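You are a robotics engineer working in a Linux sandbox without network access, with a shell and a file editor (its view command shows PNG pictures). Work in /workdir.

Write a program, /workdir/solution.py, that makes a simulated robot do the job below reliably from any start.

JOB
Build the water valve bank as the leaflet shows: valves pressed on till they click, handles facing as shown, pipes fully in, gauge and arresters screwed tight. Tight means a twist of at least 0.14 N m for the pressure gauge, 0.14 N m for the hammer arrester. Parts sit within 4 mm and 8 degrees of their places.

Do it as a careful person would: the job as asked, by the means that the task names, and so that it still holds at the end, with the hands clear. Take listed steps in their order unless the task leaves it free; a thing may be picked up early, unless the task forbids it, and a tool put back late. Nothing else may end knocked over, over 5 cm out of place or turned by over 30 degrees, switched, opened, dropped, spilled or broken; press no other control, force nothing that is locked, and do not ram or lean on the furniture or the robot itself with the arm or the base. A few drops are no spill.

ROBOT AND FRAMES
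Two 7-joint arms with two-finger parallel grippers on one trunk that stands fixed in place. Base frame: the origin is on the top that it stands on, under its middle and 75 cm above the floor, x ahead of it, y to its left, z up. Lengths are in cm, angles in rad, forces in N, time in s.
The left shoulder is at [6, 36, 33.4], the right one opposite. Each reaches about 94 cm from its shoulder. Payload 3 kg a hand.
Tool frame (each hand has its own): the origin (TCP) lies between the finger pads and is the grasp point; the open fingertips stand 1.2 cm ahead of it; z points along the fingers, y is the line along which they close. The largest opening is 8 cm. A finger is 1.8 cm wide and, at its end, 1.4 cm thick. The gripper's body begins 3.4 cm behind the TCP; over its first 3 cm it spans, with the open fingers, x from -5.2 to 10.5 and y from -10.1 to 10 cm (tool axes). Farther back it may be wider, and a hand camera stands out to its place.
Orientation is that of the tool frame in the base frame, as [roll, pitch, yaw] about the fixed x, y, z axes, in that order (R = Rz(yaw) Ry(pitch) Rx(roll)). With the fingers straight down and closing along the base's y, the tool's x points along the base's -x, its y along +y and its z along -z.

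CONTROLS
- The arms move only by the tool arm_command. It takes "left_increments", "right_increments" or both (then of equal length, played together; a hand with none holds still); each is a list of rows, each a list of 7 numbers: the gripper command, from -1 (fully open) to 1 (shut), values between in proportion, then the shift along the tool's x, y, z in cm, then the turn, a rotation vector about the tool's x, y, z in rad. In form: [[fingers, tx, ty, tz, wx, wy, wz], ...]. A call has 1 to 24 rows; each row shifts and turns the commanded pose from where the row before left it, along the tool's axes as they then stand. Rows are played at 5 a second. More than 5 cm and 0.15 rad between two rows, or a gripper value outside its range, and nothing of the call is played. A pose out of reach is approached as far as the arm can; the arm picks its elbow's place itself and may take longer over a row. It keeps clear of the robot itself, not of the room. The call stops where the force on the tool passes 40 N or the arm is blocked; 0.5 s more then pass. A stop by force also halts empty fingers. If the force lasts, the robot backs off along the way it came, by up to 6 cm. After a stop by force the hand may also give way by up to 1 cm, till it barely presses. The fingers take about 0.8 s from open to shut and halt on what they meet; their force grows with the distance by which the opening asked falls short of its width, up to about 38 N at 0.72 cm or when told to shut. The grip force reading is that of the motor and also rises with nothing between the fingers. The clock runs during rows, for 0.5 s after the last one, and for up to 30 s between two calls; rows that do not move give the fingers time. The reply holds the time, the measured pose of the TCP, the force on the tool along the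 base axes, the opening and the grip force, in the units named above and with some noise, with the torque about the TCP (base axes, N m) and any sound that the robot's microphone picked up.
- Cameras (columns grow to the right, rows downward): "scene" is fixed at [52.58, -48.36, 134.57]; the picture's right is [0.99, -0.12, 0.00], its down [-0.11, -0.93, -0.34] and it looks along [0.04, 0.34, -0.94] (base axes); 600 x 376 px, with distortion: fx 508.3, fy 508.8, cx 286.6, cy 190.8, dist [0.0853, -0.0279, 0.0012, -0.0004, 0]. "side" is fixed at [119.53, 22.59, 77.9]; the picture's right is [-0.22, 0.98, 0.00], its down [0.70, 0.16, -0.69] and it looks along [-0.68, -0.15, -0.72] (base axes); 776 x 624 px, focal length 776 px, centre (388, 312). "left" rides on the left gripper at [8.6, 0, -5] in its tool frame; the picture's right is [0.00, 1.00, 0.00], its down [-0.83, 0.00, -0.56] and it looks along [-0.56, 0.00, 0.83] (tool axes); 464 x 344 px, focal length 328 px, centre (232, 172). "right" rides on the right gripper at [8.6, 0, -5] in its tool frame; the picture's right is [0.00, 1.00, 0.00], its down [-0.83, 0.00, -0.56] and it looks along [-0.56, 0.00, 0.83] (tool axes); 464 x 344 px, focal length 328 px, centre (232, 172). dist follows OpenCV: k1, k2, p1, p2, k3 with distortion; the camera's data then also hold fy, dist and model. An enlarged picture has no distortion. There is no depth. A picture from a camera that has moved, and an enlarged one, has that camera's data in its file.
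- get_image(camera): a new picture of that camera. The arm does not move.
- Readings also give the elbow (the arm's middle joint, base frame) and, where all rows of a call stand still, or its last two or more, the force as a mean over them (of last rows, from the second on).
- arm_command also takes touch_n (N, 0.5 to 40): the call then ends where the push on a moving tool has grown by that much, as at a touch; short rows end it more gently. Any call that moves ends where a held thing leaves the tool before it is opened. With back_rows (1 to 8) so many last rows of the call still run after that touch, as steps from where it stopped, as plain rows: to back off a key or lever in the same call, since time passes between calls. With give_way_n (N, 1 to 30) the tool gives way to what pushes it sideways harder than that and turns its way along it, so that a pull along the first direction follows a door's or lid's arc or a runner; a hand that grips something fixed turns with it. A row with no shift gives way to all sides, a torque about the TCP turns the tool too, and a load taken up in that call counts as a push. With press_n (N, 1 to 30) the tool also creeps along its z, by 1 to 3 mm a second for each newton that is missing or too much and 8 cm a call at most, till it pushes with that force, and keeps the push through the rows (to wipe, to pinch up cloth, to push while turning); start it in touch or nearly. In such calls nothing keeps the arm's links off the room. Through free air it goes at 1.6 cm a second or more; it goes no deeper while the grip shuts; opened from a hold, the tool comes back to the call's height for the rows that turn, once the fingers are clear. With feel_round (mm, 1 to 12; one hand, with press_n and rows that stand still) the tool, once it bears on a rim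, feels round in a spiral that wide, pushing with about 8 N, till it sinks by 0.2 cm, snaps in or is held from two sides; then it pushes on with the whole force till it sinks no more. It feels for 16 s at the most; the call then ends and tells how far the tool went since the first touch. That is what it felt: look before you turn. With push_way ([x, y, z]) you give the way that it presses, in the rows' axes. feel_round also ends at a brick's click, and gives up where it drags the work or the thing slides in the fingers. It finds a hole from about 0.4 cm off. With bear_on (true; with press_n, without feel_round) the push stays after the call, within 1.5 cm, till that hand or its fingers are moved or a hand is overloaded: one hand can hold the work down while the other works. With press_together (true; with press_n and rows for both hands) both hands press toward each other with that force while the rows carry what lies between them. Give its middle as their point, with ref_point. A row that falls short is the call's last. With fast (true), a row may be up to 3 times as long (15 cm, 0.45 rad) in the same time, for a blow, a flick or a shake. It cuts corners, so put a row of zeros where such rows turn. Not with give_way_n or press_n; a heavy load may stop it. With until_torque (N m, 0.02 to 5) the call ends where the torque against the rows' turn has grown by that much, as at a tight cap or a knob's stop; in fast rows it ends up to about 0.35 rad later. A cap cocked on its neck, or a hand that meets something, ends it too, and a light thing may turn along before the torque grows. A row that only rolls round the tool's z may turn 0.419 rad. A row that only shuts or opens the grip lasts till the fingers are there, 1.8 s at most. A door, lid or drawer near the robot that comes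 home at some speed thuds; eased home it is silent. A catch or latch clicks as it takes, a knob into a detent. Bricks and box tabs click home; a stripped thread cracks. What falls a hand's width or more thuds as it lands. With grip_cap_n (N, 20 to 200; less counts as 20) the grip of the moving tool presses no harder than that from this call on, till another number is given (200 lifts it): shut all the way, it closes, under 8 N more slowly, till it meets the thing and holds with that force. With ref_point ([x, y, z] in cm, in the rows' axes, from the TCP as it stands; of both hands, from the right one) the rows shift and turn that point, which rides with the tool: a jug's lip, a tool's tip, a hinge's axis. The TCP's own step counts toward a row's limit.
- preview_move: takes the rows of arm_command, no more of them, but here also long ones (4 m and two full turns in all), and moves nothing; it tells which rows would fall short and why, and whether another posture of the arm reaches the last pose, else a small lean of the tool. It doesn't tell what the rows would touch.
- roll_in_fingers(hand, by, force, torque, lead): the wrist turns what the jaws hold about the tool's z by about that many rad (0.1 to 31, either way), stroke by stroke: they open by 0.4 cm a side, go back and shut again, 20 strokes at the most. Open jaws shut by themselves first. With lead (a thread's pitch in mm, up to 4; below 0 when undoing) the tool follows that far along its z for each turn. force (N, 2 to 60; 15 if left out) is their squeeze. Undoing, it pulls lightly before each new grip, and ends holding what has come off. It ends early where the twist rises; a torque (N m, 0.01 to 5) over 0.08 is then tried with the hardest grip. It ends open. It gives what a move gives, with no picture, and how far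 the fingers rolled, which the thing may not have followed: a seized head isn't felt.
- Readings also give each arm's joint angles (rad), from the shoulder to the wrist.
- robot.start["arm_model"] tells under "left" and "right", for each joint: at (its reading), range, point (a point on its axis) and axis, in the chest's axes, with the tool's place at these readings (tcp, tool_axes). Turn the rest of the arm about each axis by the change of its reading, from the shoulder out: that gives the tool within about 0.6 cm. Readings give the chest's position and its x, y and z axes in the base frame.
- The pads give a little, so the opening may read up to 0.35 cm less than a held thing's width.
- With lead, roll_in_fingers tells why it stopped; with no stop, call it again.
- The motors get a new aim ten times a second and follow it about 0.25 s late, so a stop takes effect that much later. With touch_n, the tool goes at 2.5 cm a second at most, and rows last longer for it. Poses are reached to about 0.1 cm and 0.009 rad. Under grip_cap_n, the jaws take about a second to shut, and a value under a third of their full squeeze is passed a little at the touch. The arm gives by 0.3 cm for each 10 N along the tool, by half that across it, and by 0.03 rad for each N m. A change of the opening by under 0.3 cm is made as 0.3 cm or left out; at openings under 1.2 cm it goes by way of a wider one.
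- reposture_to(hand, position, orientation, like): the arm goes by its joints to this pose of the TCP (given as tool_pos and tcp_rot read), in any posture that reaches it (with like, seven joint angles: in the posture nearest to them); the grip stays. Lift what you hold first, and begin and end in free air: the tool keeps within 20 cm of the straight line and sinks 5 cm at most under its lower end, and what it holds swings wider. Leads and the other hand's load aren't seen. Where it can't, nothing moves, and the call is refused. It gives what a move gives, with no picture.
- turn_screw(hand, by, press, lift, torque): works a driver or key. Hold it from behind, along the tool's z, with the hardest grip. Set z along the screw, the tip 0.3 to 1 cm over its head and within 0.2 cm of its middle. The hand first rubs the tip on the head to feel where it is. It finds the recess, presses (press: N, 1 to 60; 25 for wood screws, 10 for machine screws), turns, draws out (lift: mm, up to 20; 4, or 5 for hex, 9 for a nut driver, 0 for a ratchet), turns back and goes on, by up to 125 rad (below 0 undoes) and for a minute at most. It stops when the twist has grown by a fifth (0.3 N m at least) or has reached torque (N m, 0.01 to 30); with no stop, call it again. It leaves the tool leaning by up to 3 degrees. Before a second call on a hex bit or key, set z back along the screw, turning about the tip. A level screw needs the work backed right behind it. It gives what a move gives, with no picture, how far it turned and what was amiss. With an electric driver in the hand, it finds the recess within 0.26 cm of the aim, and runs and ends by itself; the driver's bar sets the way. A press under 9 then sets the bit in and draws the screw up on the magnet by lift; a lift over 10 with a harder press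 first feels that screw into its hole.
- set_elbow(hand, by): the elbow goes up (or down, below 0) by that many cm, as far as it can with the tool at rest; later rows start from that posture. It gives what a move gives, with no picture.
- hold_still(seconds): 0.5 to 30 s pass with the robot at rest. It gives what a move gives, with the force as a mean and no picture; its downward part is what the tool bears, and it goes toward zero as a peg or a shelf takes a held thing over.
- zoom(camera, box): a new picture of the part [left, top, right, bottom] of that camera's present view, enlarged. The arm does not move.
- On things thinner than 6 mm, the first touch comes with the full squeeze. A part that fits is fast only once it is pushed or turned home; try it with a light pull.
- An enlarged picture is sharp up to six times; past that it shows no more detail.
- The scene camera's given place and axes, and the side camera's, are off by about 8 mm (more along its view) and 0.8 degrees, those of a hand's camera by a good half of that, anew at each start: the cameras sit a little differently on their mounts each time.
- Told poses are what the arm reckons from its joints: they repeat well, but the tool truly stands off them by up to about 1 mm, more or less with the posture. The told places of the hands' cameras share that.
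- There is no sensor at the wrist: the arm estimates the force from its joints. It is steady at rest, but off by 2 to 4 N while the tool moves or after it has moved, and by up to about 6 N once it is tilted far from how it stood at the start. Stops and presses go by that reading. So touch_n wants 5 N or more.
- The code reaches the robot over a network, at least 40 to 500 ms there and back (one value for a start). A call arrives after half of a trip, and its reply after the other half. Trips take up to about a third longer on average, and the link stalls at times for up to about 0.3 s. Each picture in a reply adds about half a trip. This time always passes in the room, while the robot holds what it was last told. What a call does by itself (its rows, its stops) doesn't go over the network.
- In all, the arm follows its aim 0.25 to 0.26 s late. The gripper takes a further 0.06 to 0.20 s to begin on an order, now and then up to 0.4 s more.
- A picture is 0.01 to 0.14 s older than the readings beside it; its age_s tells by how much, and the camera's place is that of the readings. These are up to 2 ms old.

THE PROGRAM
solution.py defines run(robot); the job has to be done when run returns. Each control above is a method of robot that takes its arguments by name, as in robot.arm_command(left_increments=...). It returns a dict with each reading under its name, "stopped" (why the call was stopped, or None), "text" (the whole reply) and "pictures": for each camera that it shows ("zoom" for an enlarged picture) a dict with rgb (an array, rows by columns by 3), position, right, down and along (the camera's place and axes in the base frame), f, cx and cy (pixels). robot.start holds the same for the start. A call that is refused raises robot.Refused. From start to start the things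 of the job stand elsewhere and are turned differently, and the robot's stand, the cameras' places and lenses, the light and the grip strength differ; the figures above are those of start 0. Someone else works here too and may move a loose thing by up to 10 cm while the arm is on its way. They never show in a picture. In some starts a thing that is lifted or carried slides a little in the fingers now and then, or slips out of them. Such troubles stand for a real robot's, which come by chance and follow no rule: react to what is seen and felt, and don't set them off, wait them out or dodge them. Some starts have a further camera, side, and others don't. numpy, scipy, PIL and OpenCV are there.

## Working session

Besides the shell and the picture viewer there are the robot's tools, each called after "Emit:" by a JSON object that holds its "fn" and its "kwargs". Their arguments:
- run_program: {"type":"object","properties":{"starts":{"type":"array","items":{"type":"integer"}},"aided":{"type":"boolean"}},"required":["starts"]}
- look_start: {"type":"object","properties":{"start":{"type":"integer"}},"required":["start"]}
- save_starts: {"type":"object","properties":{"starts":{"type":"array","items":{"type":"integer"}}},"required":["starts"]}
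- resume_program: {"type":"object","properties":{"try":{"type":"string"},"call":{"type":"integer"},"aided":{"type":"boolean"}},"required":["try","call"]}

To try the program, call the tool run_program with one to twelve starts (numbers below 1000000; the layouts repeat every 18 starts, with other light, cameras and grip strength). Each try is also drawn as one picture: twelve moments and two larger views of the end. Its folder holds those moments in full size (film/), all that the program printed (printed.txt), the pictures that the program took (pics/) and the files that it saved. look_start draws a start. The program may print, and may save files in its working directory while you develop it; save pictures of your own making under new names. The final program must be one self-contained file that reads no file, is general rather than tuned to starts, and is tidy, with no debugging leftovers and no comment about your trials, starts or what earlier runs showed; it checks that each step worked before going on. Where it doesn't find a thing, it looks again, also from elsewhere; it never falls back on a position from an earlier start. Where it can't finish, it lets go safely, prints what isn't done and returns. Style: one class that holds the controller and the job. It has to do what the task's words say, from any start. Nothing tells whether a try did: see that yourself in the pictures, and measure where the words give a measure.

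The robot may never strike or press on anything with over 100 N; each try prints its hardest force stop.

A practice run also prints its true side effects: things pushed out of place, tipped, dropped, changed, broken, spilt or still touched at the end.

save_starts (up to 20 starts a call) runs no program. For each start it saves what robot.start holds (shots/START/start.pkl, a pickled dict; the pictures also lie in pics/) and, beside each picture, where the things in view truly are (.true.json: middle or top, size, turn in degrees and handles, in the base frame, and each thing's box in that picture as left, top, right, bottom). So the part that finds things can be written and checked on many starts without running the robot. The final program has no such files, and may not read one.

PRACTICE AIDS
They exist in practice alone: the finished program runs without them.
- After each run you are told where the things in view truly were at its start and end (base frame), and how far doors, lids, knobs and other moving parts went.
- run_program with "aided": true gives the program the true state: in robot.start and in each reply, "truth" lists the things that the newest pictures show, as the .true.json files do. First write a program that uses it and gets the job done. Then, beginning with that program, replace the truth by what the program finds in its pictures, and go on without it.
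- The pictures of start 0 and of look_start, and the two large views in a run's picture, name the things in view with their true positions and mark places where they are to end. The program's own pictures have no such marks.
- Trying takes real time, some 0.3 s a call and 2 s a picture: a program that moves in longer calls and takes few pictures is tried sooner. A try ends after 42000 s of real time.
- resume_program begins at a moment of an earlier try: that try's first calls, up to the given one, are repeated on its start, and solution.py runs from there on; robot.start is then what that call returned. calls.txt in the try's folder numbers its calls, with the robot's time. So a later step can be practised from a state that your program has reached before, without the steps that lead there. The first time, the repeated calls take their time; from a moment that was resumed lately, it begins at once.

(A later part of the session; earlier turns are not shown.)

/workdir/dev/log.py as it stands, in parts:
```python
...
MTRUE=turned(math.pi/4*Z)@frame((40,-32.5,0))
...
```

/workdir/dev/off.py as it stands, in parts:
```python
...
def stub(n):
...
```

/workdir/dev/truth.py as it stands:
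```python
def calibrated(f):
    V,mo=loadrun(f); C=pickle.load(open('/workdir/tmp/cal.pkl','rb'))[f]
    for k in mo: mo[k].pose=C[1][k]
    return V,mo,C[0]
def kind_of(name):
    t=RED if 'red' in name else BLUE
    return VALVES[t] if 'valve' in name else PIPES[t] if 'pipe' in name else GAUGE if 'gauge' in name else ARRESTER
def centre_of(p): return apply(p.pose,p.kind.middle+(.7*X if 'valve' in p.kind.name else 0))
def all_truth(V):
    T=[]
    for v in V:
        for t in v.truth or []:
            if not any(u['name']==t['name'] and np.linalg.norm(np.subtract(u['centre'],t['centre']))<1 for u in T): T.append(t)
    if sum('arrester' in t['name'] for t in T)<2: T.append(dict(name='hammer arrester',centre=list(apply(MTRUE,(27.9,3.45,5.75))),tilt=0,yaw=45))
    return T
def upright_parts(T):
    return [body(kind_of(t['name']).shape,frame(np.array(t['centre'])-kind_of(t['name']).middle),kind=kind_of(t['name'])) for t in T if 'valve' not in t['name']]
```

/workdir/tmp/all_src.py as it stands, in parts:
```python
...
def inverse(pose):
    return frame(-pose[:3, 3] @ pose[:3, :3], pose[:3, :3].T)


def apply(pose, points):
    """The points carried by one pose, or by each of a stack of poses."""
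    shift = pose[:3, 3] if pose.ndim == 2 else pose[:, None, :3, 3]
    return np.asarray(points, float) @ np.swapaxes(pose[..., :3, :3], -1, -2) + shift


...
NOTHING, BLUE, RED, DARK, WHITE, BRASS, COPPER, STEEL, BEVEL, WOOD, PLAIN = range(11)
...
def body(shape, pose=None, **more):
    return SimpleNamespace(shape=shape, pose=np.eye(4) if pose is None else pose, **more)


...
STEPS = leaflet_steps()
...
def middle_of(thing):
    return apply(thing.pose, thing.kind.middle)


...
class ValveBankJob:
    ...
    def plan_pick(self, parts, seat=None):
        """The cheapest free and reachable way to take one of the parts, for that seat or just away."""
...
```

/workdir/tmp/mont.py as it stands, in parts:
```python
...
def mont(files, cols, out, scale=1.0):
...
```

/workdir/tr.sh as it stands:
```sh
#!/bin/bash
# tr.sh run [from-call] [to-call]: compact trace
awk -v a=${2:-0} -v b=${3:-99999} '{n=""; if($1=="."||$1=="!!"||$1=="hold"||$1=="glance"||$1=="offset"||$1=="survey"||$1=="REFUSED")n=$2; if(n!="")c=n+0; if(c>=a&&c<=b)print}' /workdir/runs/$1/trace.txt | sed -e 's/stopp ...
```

```bash
cd /workdir; W=200 ./tr.sh 019_start0 0 290 | grep -v 'roll l\|  hold' | head -90
```

```text
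  bank [-0.09,0.13,-0.0] 0.0014 {scene: True,right: [0.58,-0.54,-0.44],left: [0.16,-0.66,-0.53],side: True} leaflet [-3.3,21.7] True
   !! 52 peer/travel the right arm cannot reach there fit 0.93
  survey 58 missing [] [] 24s
== gauge on the HOT bar call 58 t98.8 cpu 40
  plan (left,gauge,[36.9,8.7,3.3],use,0,w,5.0,6.6,lean,0.0,cost,0.01) 0.4s
  glance 61 True err[-0.16,0.16,0.04] y-130.0 t0/0 loose 17 of 17
  glance 63 True err[-0.2,0.15,0.04] y-130.0 t0/0 loose 17 of 17
   aim m[0.89] part-seat [0.05,-0.01,7.56] bank [-0.05,0.2] 0.1 spin [-0.003,-0.0,0.0]
   aim m[0.91] part-seat [-0.05,-0.03,4.1] bank [-0.07,0.2] 0.1 spin [-0.002,-0.001,0.0]
   aim m[0.91] part-seat [0.07,0.04,2.38] bank [-0.07,0.19] 0.0 spin [0.009,0.002,0.0]
    . 78 t156 set_on arm_ l {touch_n: 6} p[51.71,12.32,10.8] F[-0.6,-0.6,-4.0] Tz-0.03 w4.96  ["TOUCH row 5
    . 79 t158 set_on arm_ l {press_n: 8} p[51.71,12.31,10.8] F[-4.4,4.1,6.0] Tz-0.06 w4.96  []
   aim m[0.89] part-seat [0.09,0.06,0.77] bank [-0.12,0.18] 0.0 spin [0.013,0.002,0.0]
    . 88 t270 screw_tight arm_ l {} p[51.34,11.99,10.12] F[-8.6,-6.1,-1.3] Tz0.66 w4.96  []
    . 90 t272 screw_tight arm_ l {} p[51.34,11.99,10.12] F[-1.3,0.6,-2.1] Tz0.11 w6.17  []
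  offset 93 gauge on the HOT bar True m[0.81] 0.92 z0.0 spin0.0 err[-0.17,0.13,0.04] y-145.0 t0/0
== arrester on the HOT bar call 94 t276.7 cpu 45
  plan (left,arrester,[27.9,3.7,5.7],use,0,w,2.4,4.0,lean,0.0,cost,0.0) 0.5s
  glance 97 True err[3.84,4.22,-0.05] y45.0 t0/0 loose 16 of 16
  glance 99 True err[3.81,4.2,-0.05] y45.0 t0/0 loose 16 of 16
   aim m[0.84] part-seat [-0.04,-0.13,7.85] bank [0.11,0.44] -0.4 spin [0.004,-0.001,-0.0]
   aim m[0.8] part-seat [-0.03,-0.02,4.1] bank [0.14,0.41] -0.4 spin [0.003,-0.001,0.0]
   aim m[0.84] part-seat [-0.02,0.1,2.43] bank [0.1,0.4] -0.4 spin [-0.007,-0.001,0.0]
    . 114 t308 set_on arm_ l {touch_n: 6} p[57.48,18.35,15.02] F[1.1,0.4,-0.4] Tz-0.09 w2.36  ["TOUCH row 7
    . 115 t311 set_on arm_ l {press_n: 8} p[57.5,18.34,15.01] F[-1.8,1.2,6.2] Tz-0.1 w2.36  []
   aim m[0.83] part-seat [-0.02,-0.04,0.47] bank [0.1,0.41] -0.4 spin [-0.003,-0.004,0.0]
    . 124 t415 screw_tight arm_ l {} p[57.3,18.22,14.21] F[-1.4,1.5,0.6] Tz0.42 w2.39  []
    . 126 t417 screw_tight arm_ l {} p[57.3,18.22,14.21] F[-0.9,2.3,0.2] Tz-0.11 w3.56  []
  offset 128 arrester on the HOT bar True m[0.86] 0.95 z0.0 spin-0.0 err[-7.4,-5.13,5.55] y45.0 t0/0
== arrester on the COLD bar call 129 t420.8 cpu 53
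  plan (left,arrester,[22.2,3.7,5.7],use,0,w,2.4,4.0,lean,0.0,cost,0.01) 0.4s
  glance 132 True err[-0.19,0.18,-0.05] y45.0 t0/0 loose 15 of 15
  glance 134 True err[-0.21,0.15,-0.05] y45.0 t0/0 loose 15 of 15
   aim m[0.86] part-seat [-0.07,0.07,12.64] bank [0.03,0.52] -0.0 spin [0.005,-0.001,-0.0]
   aim m[0.85] part-seat [-0.0,-0.02,4.13] bank [0.01,0.52] -0.1 spin [-0.002,-0.001,0.0]
   aim m[0.87] part-seat [-0.03,0.16,2.38] bank [0.01,0.51] -0.1 spin [-0.014,-0.007,0.0]
    . 149 t453 set_on arm_ l {touch_n: 6} p[63.74,11.83,15.09] F[0.9,1.0,0.1] Tz0.08 w2.36  ["TOUCH row 7
    . 150 t455 set_on arm_ l {press_n: 8} p[63.75,11.82,15.09] F[-1.6,2.2,5.8] Tz0.12 w2.36  []
   aim m[0.79,0.79] part-seat [-0.06,0.06,0.49] bank [0.02,0.52] -0.1 spin [-0.004,0.001,-0.0]
    . 159 t549 screw_tight arm_ l {} p[63.75,11.67,14.26] F[0.5,-0.7,-1.0] Tz0.33 w2.39  []
    . 161 t551 screw_tight arm_ l {} p[63.75,11.67,14.26] F[0.3,0.1,-0.9] Tz0.06 w3.6  []
  offset 163 arrester on the COLD bar True m[0.89] 0.95 z0.0 spin0.0 err[-0.04,0.03,-0.05] y59.0 t0/0
== red valve at port 1 call 164 t554.5 cpu 60
  plan (left,red valve,[-39.1,4.6,2.3],use,1,w,4.15,5.75,lean,0.07,cost,2.29) 0.2s
  glance 167 True err[-0.21,0.15,0.13] y29.0 t90/90 loose 14 of 14
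  glance 169 True err[-0.24,0.17,0.22] y29.0 t90/90 loose 14 of 14
  meeting ([-23.7,3.2,14.7],0.2,0.0) 0.6s
   aim m[0.97] part-seat [-0.02,-0.13,12.71] bank [0.05,0.37] -0.1 spin [0.007,-0.002,-0.007]
   aim m[0.93] part-seat [-0.07,0.05,5.16] bank [0.05,0.37] -0.2 spin [-0.0,-0.001,-0.001]
   aim m[0.93] part-seat [0.01,0.0,3.4] bank [0.05,0.37] -0.2 spin [-0.007,-0.003,-0.009]
    . 200 t618 set_on arm_ r {touch_n: 6} p[38.25,-0.56,12.91] F[1.2,1.2,-2.6] Tz0.05 w2.67  ["TOUCH row 9
    . 201 t621 set_on arm_ r {press_n: 24} p[38.25,-0.47,11.89] F[-2.8,-3.7,22.9] Tz0.01 w2.67  [heard: snap]
   aim m[0.89] part-seat [0.06,0.03,-0.07] bank [0.06,0.35] -0.2 spin [0.016,0.003,0.027]
    . 203 t624 press_home arm_ r {press_n: 30} p[38.25,-0.42,11.88] F[-3.7,-3.6,26.3] Tz-0.06 w2.67  []
    . 204 t626 press_home arm_ r {press_n: 5} p[38.24,-0.43,11.88] F[2.8,3.4,2.4] Tz0.01 w2.67  []
   aim m[0.9] part-seat [0.07,0.04,-0.08] bank [0.05,0.35] -0.2 spin [0.019,0.008,0.023]
  offset 209 red valve at port 1 True m[0.94] 0.94 z0.0 spin-2.9 err[-0.17,0.03,0.0] y44.0 t0/0
== red valve at port 2 call 210 t632.2 cpu 65
  plan (left,red valve,[-25.0,12.1,2.4],use,1,w,4.15,5.75,lean,0.01,cost,2.48) 0.2s
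  glance 216 True err[-0.25,0.04,0.13] y88.0 t90/90 loose 13 of 13
  glance 218 True err[-0.32,0.0,0.2] y88.0 t90/90 loose 13 of 13
  meeting ([-23.6,3.4,19.9],0.21,0.0) 0.9s
   REFUSED 224 reposture_to left [32.0,-9.0,20.0] it found no way there; nothing moved
   aim m[0.94] part-seat [-0.01,-0.07,12.71] bank [0.04,0.36] -0.1 spin [0.007,0.0,0.007]
   aim m[0.92] part-seat [0.01,0.02,5.19] bank [0.07,0.36] -0.0 spin [-0.0,0.001,-0.005]
   aim m[0.92] part-seat [-0.01,0.06,3.32] bank [0.05,0.33] -0.0 spin [-0.004,-0.001,-0.002]
    . 248 t704 set_on arm_ r {touch_n: 6} p[42.17,3.26,12.77] F[2.4,2.1,-4.4] Tz0.18 w2.67  ["TOUCH row 9
    . 249 t706 set_on arm_ r {press_n: 24} p[42.22,3.34,11.79] F[-6.2,-3.8,24.3] Tz0.19 w2.67  [heard: snap]
   aim m[0.9] part-seat [0.03,0.09,-0.14] bank [0.06,0.34] -0.1 spin [0.005,-0.002,0.006]
    . 251 t710 press_home arm_ r {press_n: 30} p[42.21,3.4,11.81] F[-7.1,-3.1,28.1] Tz0.19 w2.67  []
    . 252 t712 press_home arm_ r {press_n: 5} p[42.2,3.36,11.81] F[-0.3,2.8,5.0] Tz0.15 w2.67  []
   aim m[0.91] part-seat [0.05,0.08,-0.13] bank [0.08,0.33] -0.1 spin [0.008,0.003,0.006]
  offset 257 red valve at port 2 True m[0.94] 0.97 z0.0 spin-0.2 err[-0.1,0.03,0.0] y44.0 t1/0
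== red valve at port 3 call 258 t718.6 cpu 71
  plan (left,red valve,[-14.5,12.3,2.3],use,2,w,6.0,7.6,lean,0.02,cost,4.77) 4.1s
  glance 264 True err[-0.26,0.1,0.16] y132.0 t90/89 loose 12 of 12
  plan None 4.7s
   !! 276 fetch/survey/peer/travel the right arm cannot reach there fit 0.93
  survey 282 missing [] [] 5s
  plan (left,red valve,[-14.5,12.3,2.3],use,2,w,6.0,7.6,lean,0.02,cost,4.86) 4.1s
  glance 286 True err[-0.26,0.1,0.22] y132.0 t90/90 loose 12 of 12
  plan None 3.9s
  plan None 0.0s
   !! 287 fetch no red valve could be taken fit 0.13
red valve at port 3: no red valve could be taken
```

View /workdir/runs/019_start0/film.png

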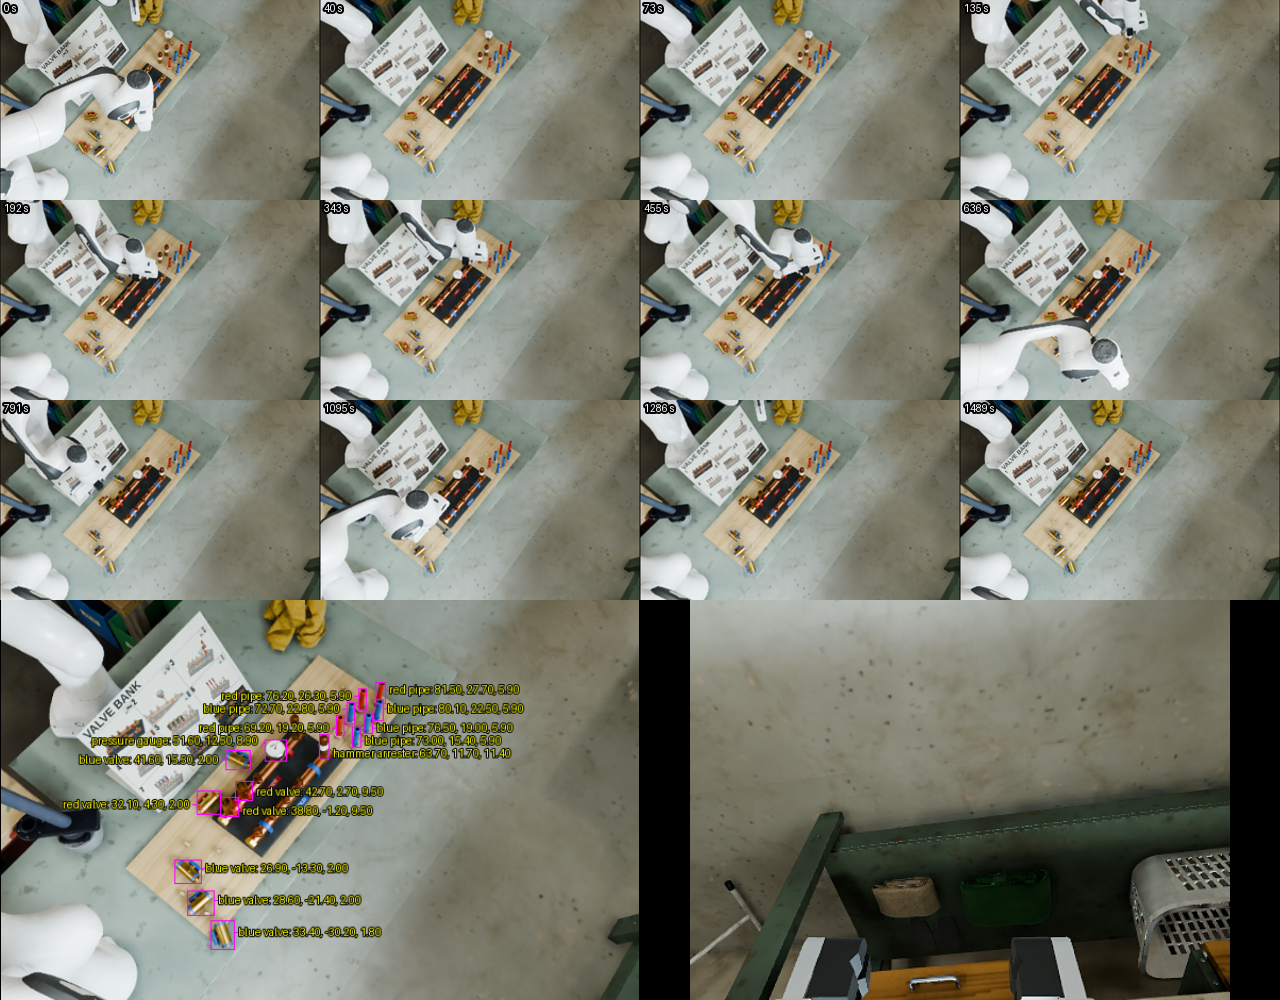

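```bash
cd /workdir && ls -la --time-style=full-iso runs/019_start0 runs/019_start100 runs/017_start0| grep -i 'solution\|film.png'; W=200 ./tr.sh 019_start100 200 420 | grep -v 'roll l\|  hold\|aim m\|press_' | head -40; cat tmp/c1.py; ls shots
```

```text
-rw-r--r--  1 agent agent 1595805 1970-01-01 00:00:00.000000000 +0000 film.png
-rw-r--r--  1 agent agent     752 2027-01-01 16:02:06.320495803 +0000 solution.py
-rw-r--r--  1 agent agent  1584973 1970-01-01 00:00:00.000000000 +0000 film.png
-rw-r--r--  1 agent agent    96092 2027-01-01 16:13:25.517303780 +0000 solution.py
-rw-r--r--  1 agent agent  1690832 1970-01-01 00:00:00.000000000 +0000 film.png
-rw-r--r--  1 agent agent    96092 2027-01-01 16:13:25.579309876 +0000 solution.py
    . 200 t638 screw_tight arm_ l {} p[63.71,11.51,14.27] F[-0.5,-1.3,-0.5] Tz0.37 w2.36  []
    . 202 t640 screw_tight arm_ l {} p[63.71,11.51,14.27] F[0.2,-0.4,-1.1] Tz-0.1 w3.57  []
  offset 204 arrester on the COLD bar True m[0.93] 0.98 z0.0 spin-0.0 err[6.61,-6.68,-0.05] y89.0 t0/0
== red valve at port 1 call 205 t643.2 cpu 108
  plan (left,red valve,[-26.7,15.2,2.2],use,1,w,4.15,5.75,lean,0.05,cost,2.99) 0.8s
  glance 208 True err[-0.09,-0.15,0.15] y83.0 t90/90 loose 13 of 14
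  glance 210 True err[-0.13,-0.14,0.22] y83.0 t90/90 loose 13 of 14
  meeting ([-23.6,3.2,14.8],-0.06,0.0) 0.7s
    . 217 t670 travel repo l {} p[32.3,-9.09,21.83] F[0.4,-0.2,-2.4] Tz0.05 w4.11 dq0.4 []
    . 241 t707 set_on arm_ r {touch_n: 6} p[38.41,-0.89,12.46] F[-1.7,-1.5,-1.9] Tz0.08 w2.69  ["TOUCH row 11
  offset 252 red valve at port 1 True m[0.91] 0.89 z0.0 spin-0.8 err[-0.04,-0.06,0.0] y45.0 t1/0
== red valve at port 2 call 253 t720.5 cpu 115
  plan (left,red valve,[-34.5,15.1,2.1],use,1,w,4.15,5.05,lean,0.06,cost,3.74) 2.5s
  glance 259 True err[-0.04,-0.13,0.15] y141.0 t90/90 loose 12 of 13
  glance 261 True err[0.02,-0.1,0.23] y141.0 t90/90 loose 12 of 13
  meeting ([-16.4,0.2,19.9],0.16,0.0) 0.9s
  offset 299 red valve at port 2 True m[0.9] 0.90 z0.0 spin3.1 err[0.03,-0.09,0.0] y-134.0 t180/0
== red valve at port 3 call 300 t793.0 cpu 123
  plan None 3.4s
   !! 308 fetch/survey/peer/travel the right arm cannot reach there fit 0.9
   !! 321 fetch/survey/peer/travel the right arm cannot reach there fit 0.57
  survey 352 missing [blue valve] [(bv,[-39.5,-13.0,0.7],0.61)] 43s
  plan None 4.1s
  plan None 0.0s
   !! 352 fetch no red valve could be taken fit 0.57
red valve at port 3: no red valve could be taken
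   !! 358 survey/peer/travel the right arm cannot reach there fit 0.91
   !! 371 survey/peer/travel the right arm cannot reach there fit 0.58
  survey 402 missing [blue valve] [(bv,[-39.5,-13.0,0.7],0.65)] 45s
  plan None 4.1s
   !! 408 fetch/survey/peer/travel the right arm cannot reach there fit 0.91
exec(open('/workdir/dev/off.py').read())
j=stub(4); j.unseen.shape=UNSEEN_PARTS
def ok(h,s):
    p=MTRUE@looking_at((s[0],s[1],3),*s[2:]); r=hand_room([p],8,j.obstacles(h),3); q=j.posture_for(h,[p],j.obstacles(h)); return round(float(r),1),q and round(float(q[1]),2)
for h in HANDS: print(h,[ok(h,s) for s in CALIBRATION_STATIONS])
for b in SURVEY_STATIONS: print({h:[ok(h,s) for s in o] for h,o in b.items()})
for n in eval(sys.argv[1]):
    j=stub(n); print('layout',n,len(j.loose)); out=[]
    for seat in STEPS:
        t=time.time(); W=[p for p in j.loose if p.kind is seat.kind]
        if W:
            p=j.plan_pick(W,seat); t1=time.time(); s=f'{seat.kind.name[0]}{seat.kind.name.split()[-1][0]}:'
            if p is None: s+='NONE'+str([apply(inverse(MTRUE),middle_of(w))[:2].round() for w in W])
            else:
                s+=f'{p.hand[0]}{p.grasp.use} w{p.grasp.width} c{p.cost:.1f} {t1-t:.1f}s'; j.loose=without(j.loose,p.part)
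                if p.grasp.use==PASS:
                    j.held[p.hand]=SimpleNamespace(part=p.part,grip=inverse(p.grasp.pose),width=p.grasp.width); m=j.plan_meeting(p.hand,seat); j.held={}
                    s+=' M'+(f'{m.cost:.1f}/{m.grasp.cost} z{m.offer[2,3]:.0f} {time.time()-t1:.1f}s' if m else 'NONE')
            out.append(s)
        j.mounted.append(body(seat.kind.shape,MTRUE@seat.pose,kind=seat.kind,seat=seat))
    print('  ',' | '.join(out),flush=True)
0
1
10
11
12
13
14
15
16
17
2
3
4
5
6
7
8
9
```

```bash
cd /workdir && export OMP_NUM_THREADS=1 && cat > tmp/c3.py <<'E'
exec(open('/workdir/dev/off.py').read())
def draw(j,res,n):
    s=6; im=np.full((50*s,96*s,3),235,np.uint8); P=lambda p:(np.array([(p[...,0]+50)*s,(30-p[...,1])*s]).T*16).astype(np.int32)
    col={RED:(0,0,200),BLUE:(200,60,0),DARK:(60,60,60),BRASS:(0,170,200),COPPER:(40,100,190),WOOD:(150,190,215),PLAIN:(200,200,200),WHITE:(255,255,255),STEEL:(170,170,170),BEVEL:(170,170,170)}
    for b in [j.leaflet,j.stand,j.board,j.bank,j.rack]+j.loose:
        for pc in sorted(b.shape,key=lambda pc:pc.corners[:,2].max()):
            c=tuple(int(x*.8) for x in col[pc.tone]) if b is j.rack else col[pc.tone]
            cv2.fillConvexPoly(im,cv2.convexHull(P(apply(inverse(MTRUE)@b.pose,pc.corners))),c,cv2.LINE_AA,4)
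    for p,t in res:
        q=P(apply(inverse(MTRUE),middle_of(p)))//16; cv2.putText(im,t,(q[0]-20,q[1]-12),0,.45,(255,255,255),3); cv2.putText(im,t,(q[0]-20,q[1]-12),0,.45,(0,110,0),1)
    cv2.putText(im,str(n),(540,25),0,.8,(0,0,0),2); return im[:,:400] if 0 else im
ims=[]
for n in eval(sys.argv[1]):
    j=stub(n); res=[]
    for p in [p for p in j.loose if p.kind.handle]:
        t=''
        for built in(0,1):
            j.mounted=[body(s.kind.shape,MTRUE@s.pose,kind=s.kind,seat=s) for s in STEPS[:10]] if built else []
            if built and apply(inverse(MTRUE),middle_of(p))[0]<-30: continue
            pl=j.plan_pick([p]); t+=('/' if built else '')+(f'{pl.hand[0]}{"MPS"[pl.grasp.use]}{pl.cost:.0f}' if pl else 'X')
        res.append((p,t))
    print(n,[(apply(inverse(MTRUE),middle_of(p))[:2].round().astype(int).tolist(),t) for p,t in res],flush=True); cv2.imwrite(f'/workdir/tmp/lay{n}.png',draw(j,res,n))
E
(python3 tmp/c3.py "range(0,9)" > tmp/o1.txt 2>&1 & sleep 2; python3 tmp/c3.py "range(9,18)" > tmp/o2.txt 2>&1; wait); cat tmp/o1.txt tmp/o2.txt | sed "s/'//g; s/, /,/g"; python3 -c "
import sys; sys.path.insert(0,'tmp'); from mont import mont; import cv2
mont([cv2.imread(f'tmp/lay{n}.png') for n in range(18)],3,'tmp/m.png')"
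```

```text
0 [([-37,-12],lP2),([0,14],lP3/lP3),([-31,4],lP2),([-35,-4],lS5),([-39,5],lP2),([-14,12],lS5/lS5),([-25,12],lP3/lP3)]
1 [([-39,-6],lS4),([-21,6],rP4/rP4),([-31,18],X),([-39,7],lP3),([-32,8],lP2),([-18,-12],X/X),([-24,14],X/X)]
2 [([-36,13],lP3),([0,-12],lP4/X),([-34,-4],lP2),([-41,-2],lP2),([-40,4],X),([-21,-12],X/X),([-24,16],lP3/lP3)]
3 [([-28,-11],rP3/rP3),([-7,15],lP3/lP3),([-36,-4],lP4),([-39,8],lP2),([-26,1],lS4/rS5),([-14,-12],lP3/rP4),([-24,15],lP3/lP3)]
4 [([-39,-9],lP2),([-8,15],lP3/lP3),([-41,12],lP3),([-34,10],lS5),([-32,0],lS5),([-17,17],rP4/rP4),([-27,9],lM0/lM0)]
5 [([-36,13],lP2),([2,16],rS5/lS5),([-38,-9],lP2),([-37,6],lP3),([-29,6],lP2/lP2),([-21,-10],lP3/lP3),([-26,17],lP3/lP3)]
6 [([-29,-1],lS6/lS6),([-23,1],lM0/lM0),([-39,8],lP3),([-38,-3],lP3),([-31,10],lP3),([-15,12],lS5/lS5),([-23,10],X/X)]
7 [([-38,-9],lP3),([-19,13],rP3/rP3),([-29,-12],lP3/lP3),([-39,10],lP2),([-30,12],lP3),([-23,-11],lP3/lP3),([-25,16],X/X)]
8 [([-40,-6],lP3),([-12,13],rP3/rP3),([-30,17],lP3/lP3),([-26,-3],lP4/lP4),([-38,4],lS5),([-23,-10],lS5/lS5),([-27,9],lM0/lM0)]
9 [([-32,-13],lP2),([-16,12],lS6/lS6),([-40,-10],lP2),([-35,8],lP2),([-32,1],lS5),([-10,14],X/X),([-24,15],lP3/lP3)]
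10 [([-33,7],lP2),([-21,17],lP4/lP4),([-29,-12],lP2/lP2),([-39,-11],X),([-34,15],lP3),([-21,-2],X/X),([-27,15],lP3/lP3)]
11 [([-32,2],lS5),([-22,7],lP4/X),([-30,12],rP4/rP4),([-29,-11],rP4/rP4),([-40,9],lP2),([-23,-11],rP3/rP3),([-23,14],X/X)]
12 [([-33,3],lP3),([-12,14],rP4/rP4),([-34,15],lP3),([-33,-9],lP3),([-39,4],lP2),([-23,-10],lP4/lP4),([-26,19],lS5/lS5)]
13 [([-36,-11],lP2),([-11,15],rP2/lP3),([-25,-8],lP3/lP3),([-32,8],lP3),([-39,4],lP4),([-21,10],X/X),([-27,9],lM0/lM0)]
14 [([-29,8],lS4/lS4),([-10,12],lP3/lP3),([-24,-2],lP3/lP3),([-40,7],X),([-34,-7],lM0),([-20,-12],X/X),([-26,14],lS5/lS5)]
15 [([-29,-2],lP3/lP3),([-23,1],lM0/lM0),([-37,11],lP2),([-38,-10],lP3),([-28,12],lP3/lP3),([-17,15],rS5/rS5),([-26,18],lP3/lP3)]
16 [([-37,-10],lP3),([-23,1],lM0/lM0),([-36,8],lP2),([-31,-2],lP2),([-30,16],lP3),([-7,14],lS5/lS5),([-23,12],lP4/lP4)]
17 [([-31,-12],lP2),([-20,12],lP3/lP3),([-31,16],lP3),([-24,6],lP4/lP4),([-35,5],lP3),([-1,15],lS5/lS5),([-12,19],rS5/rS5)]
```

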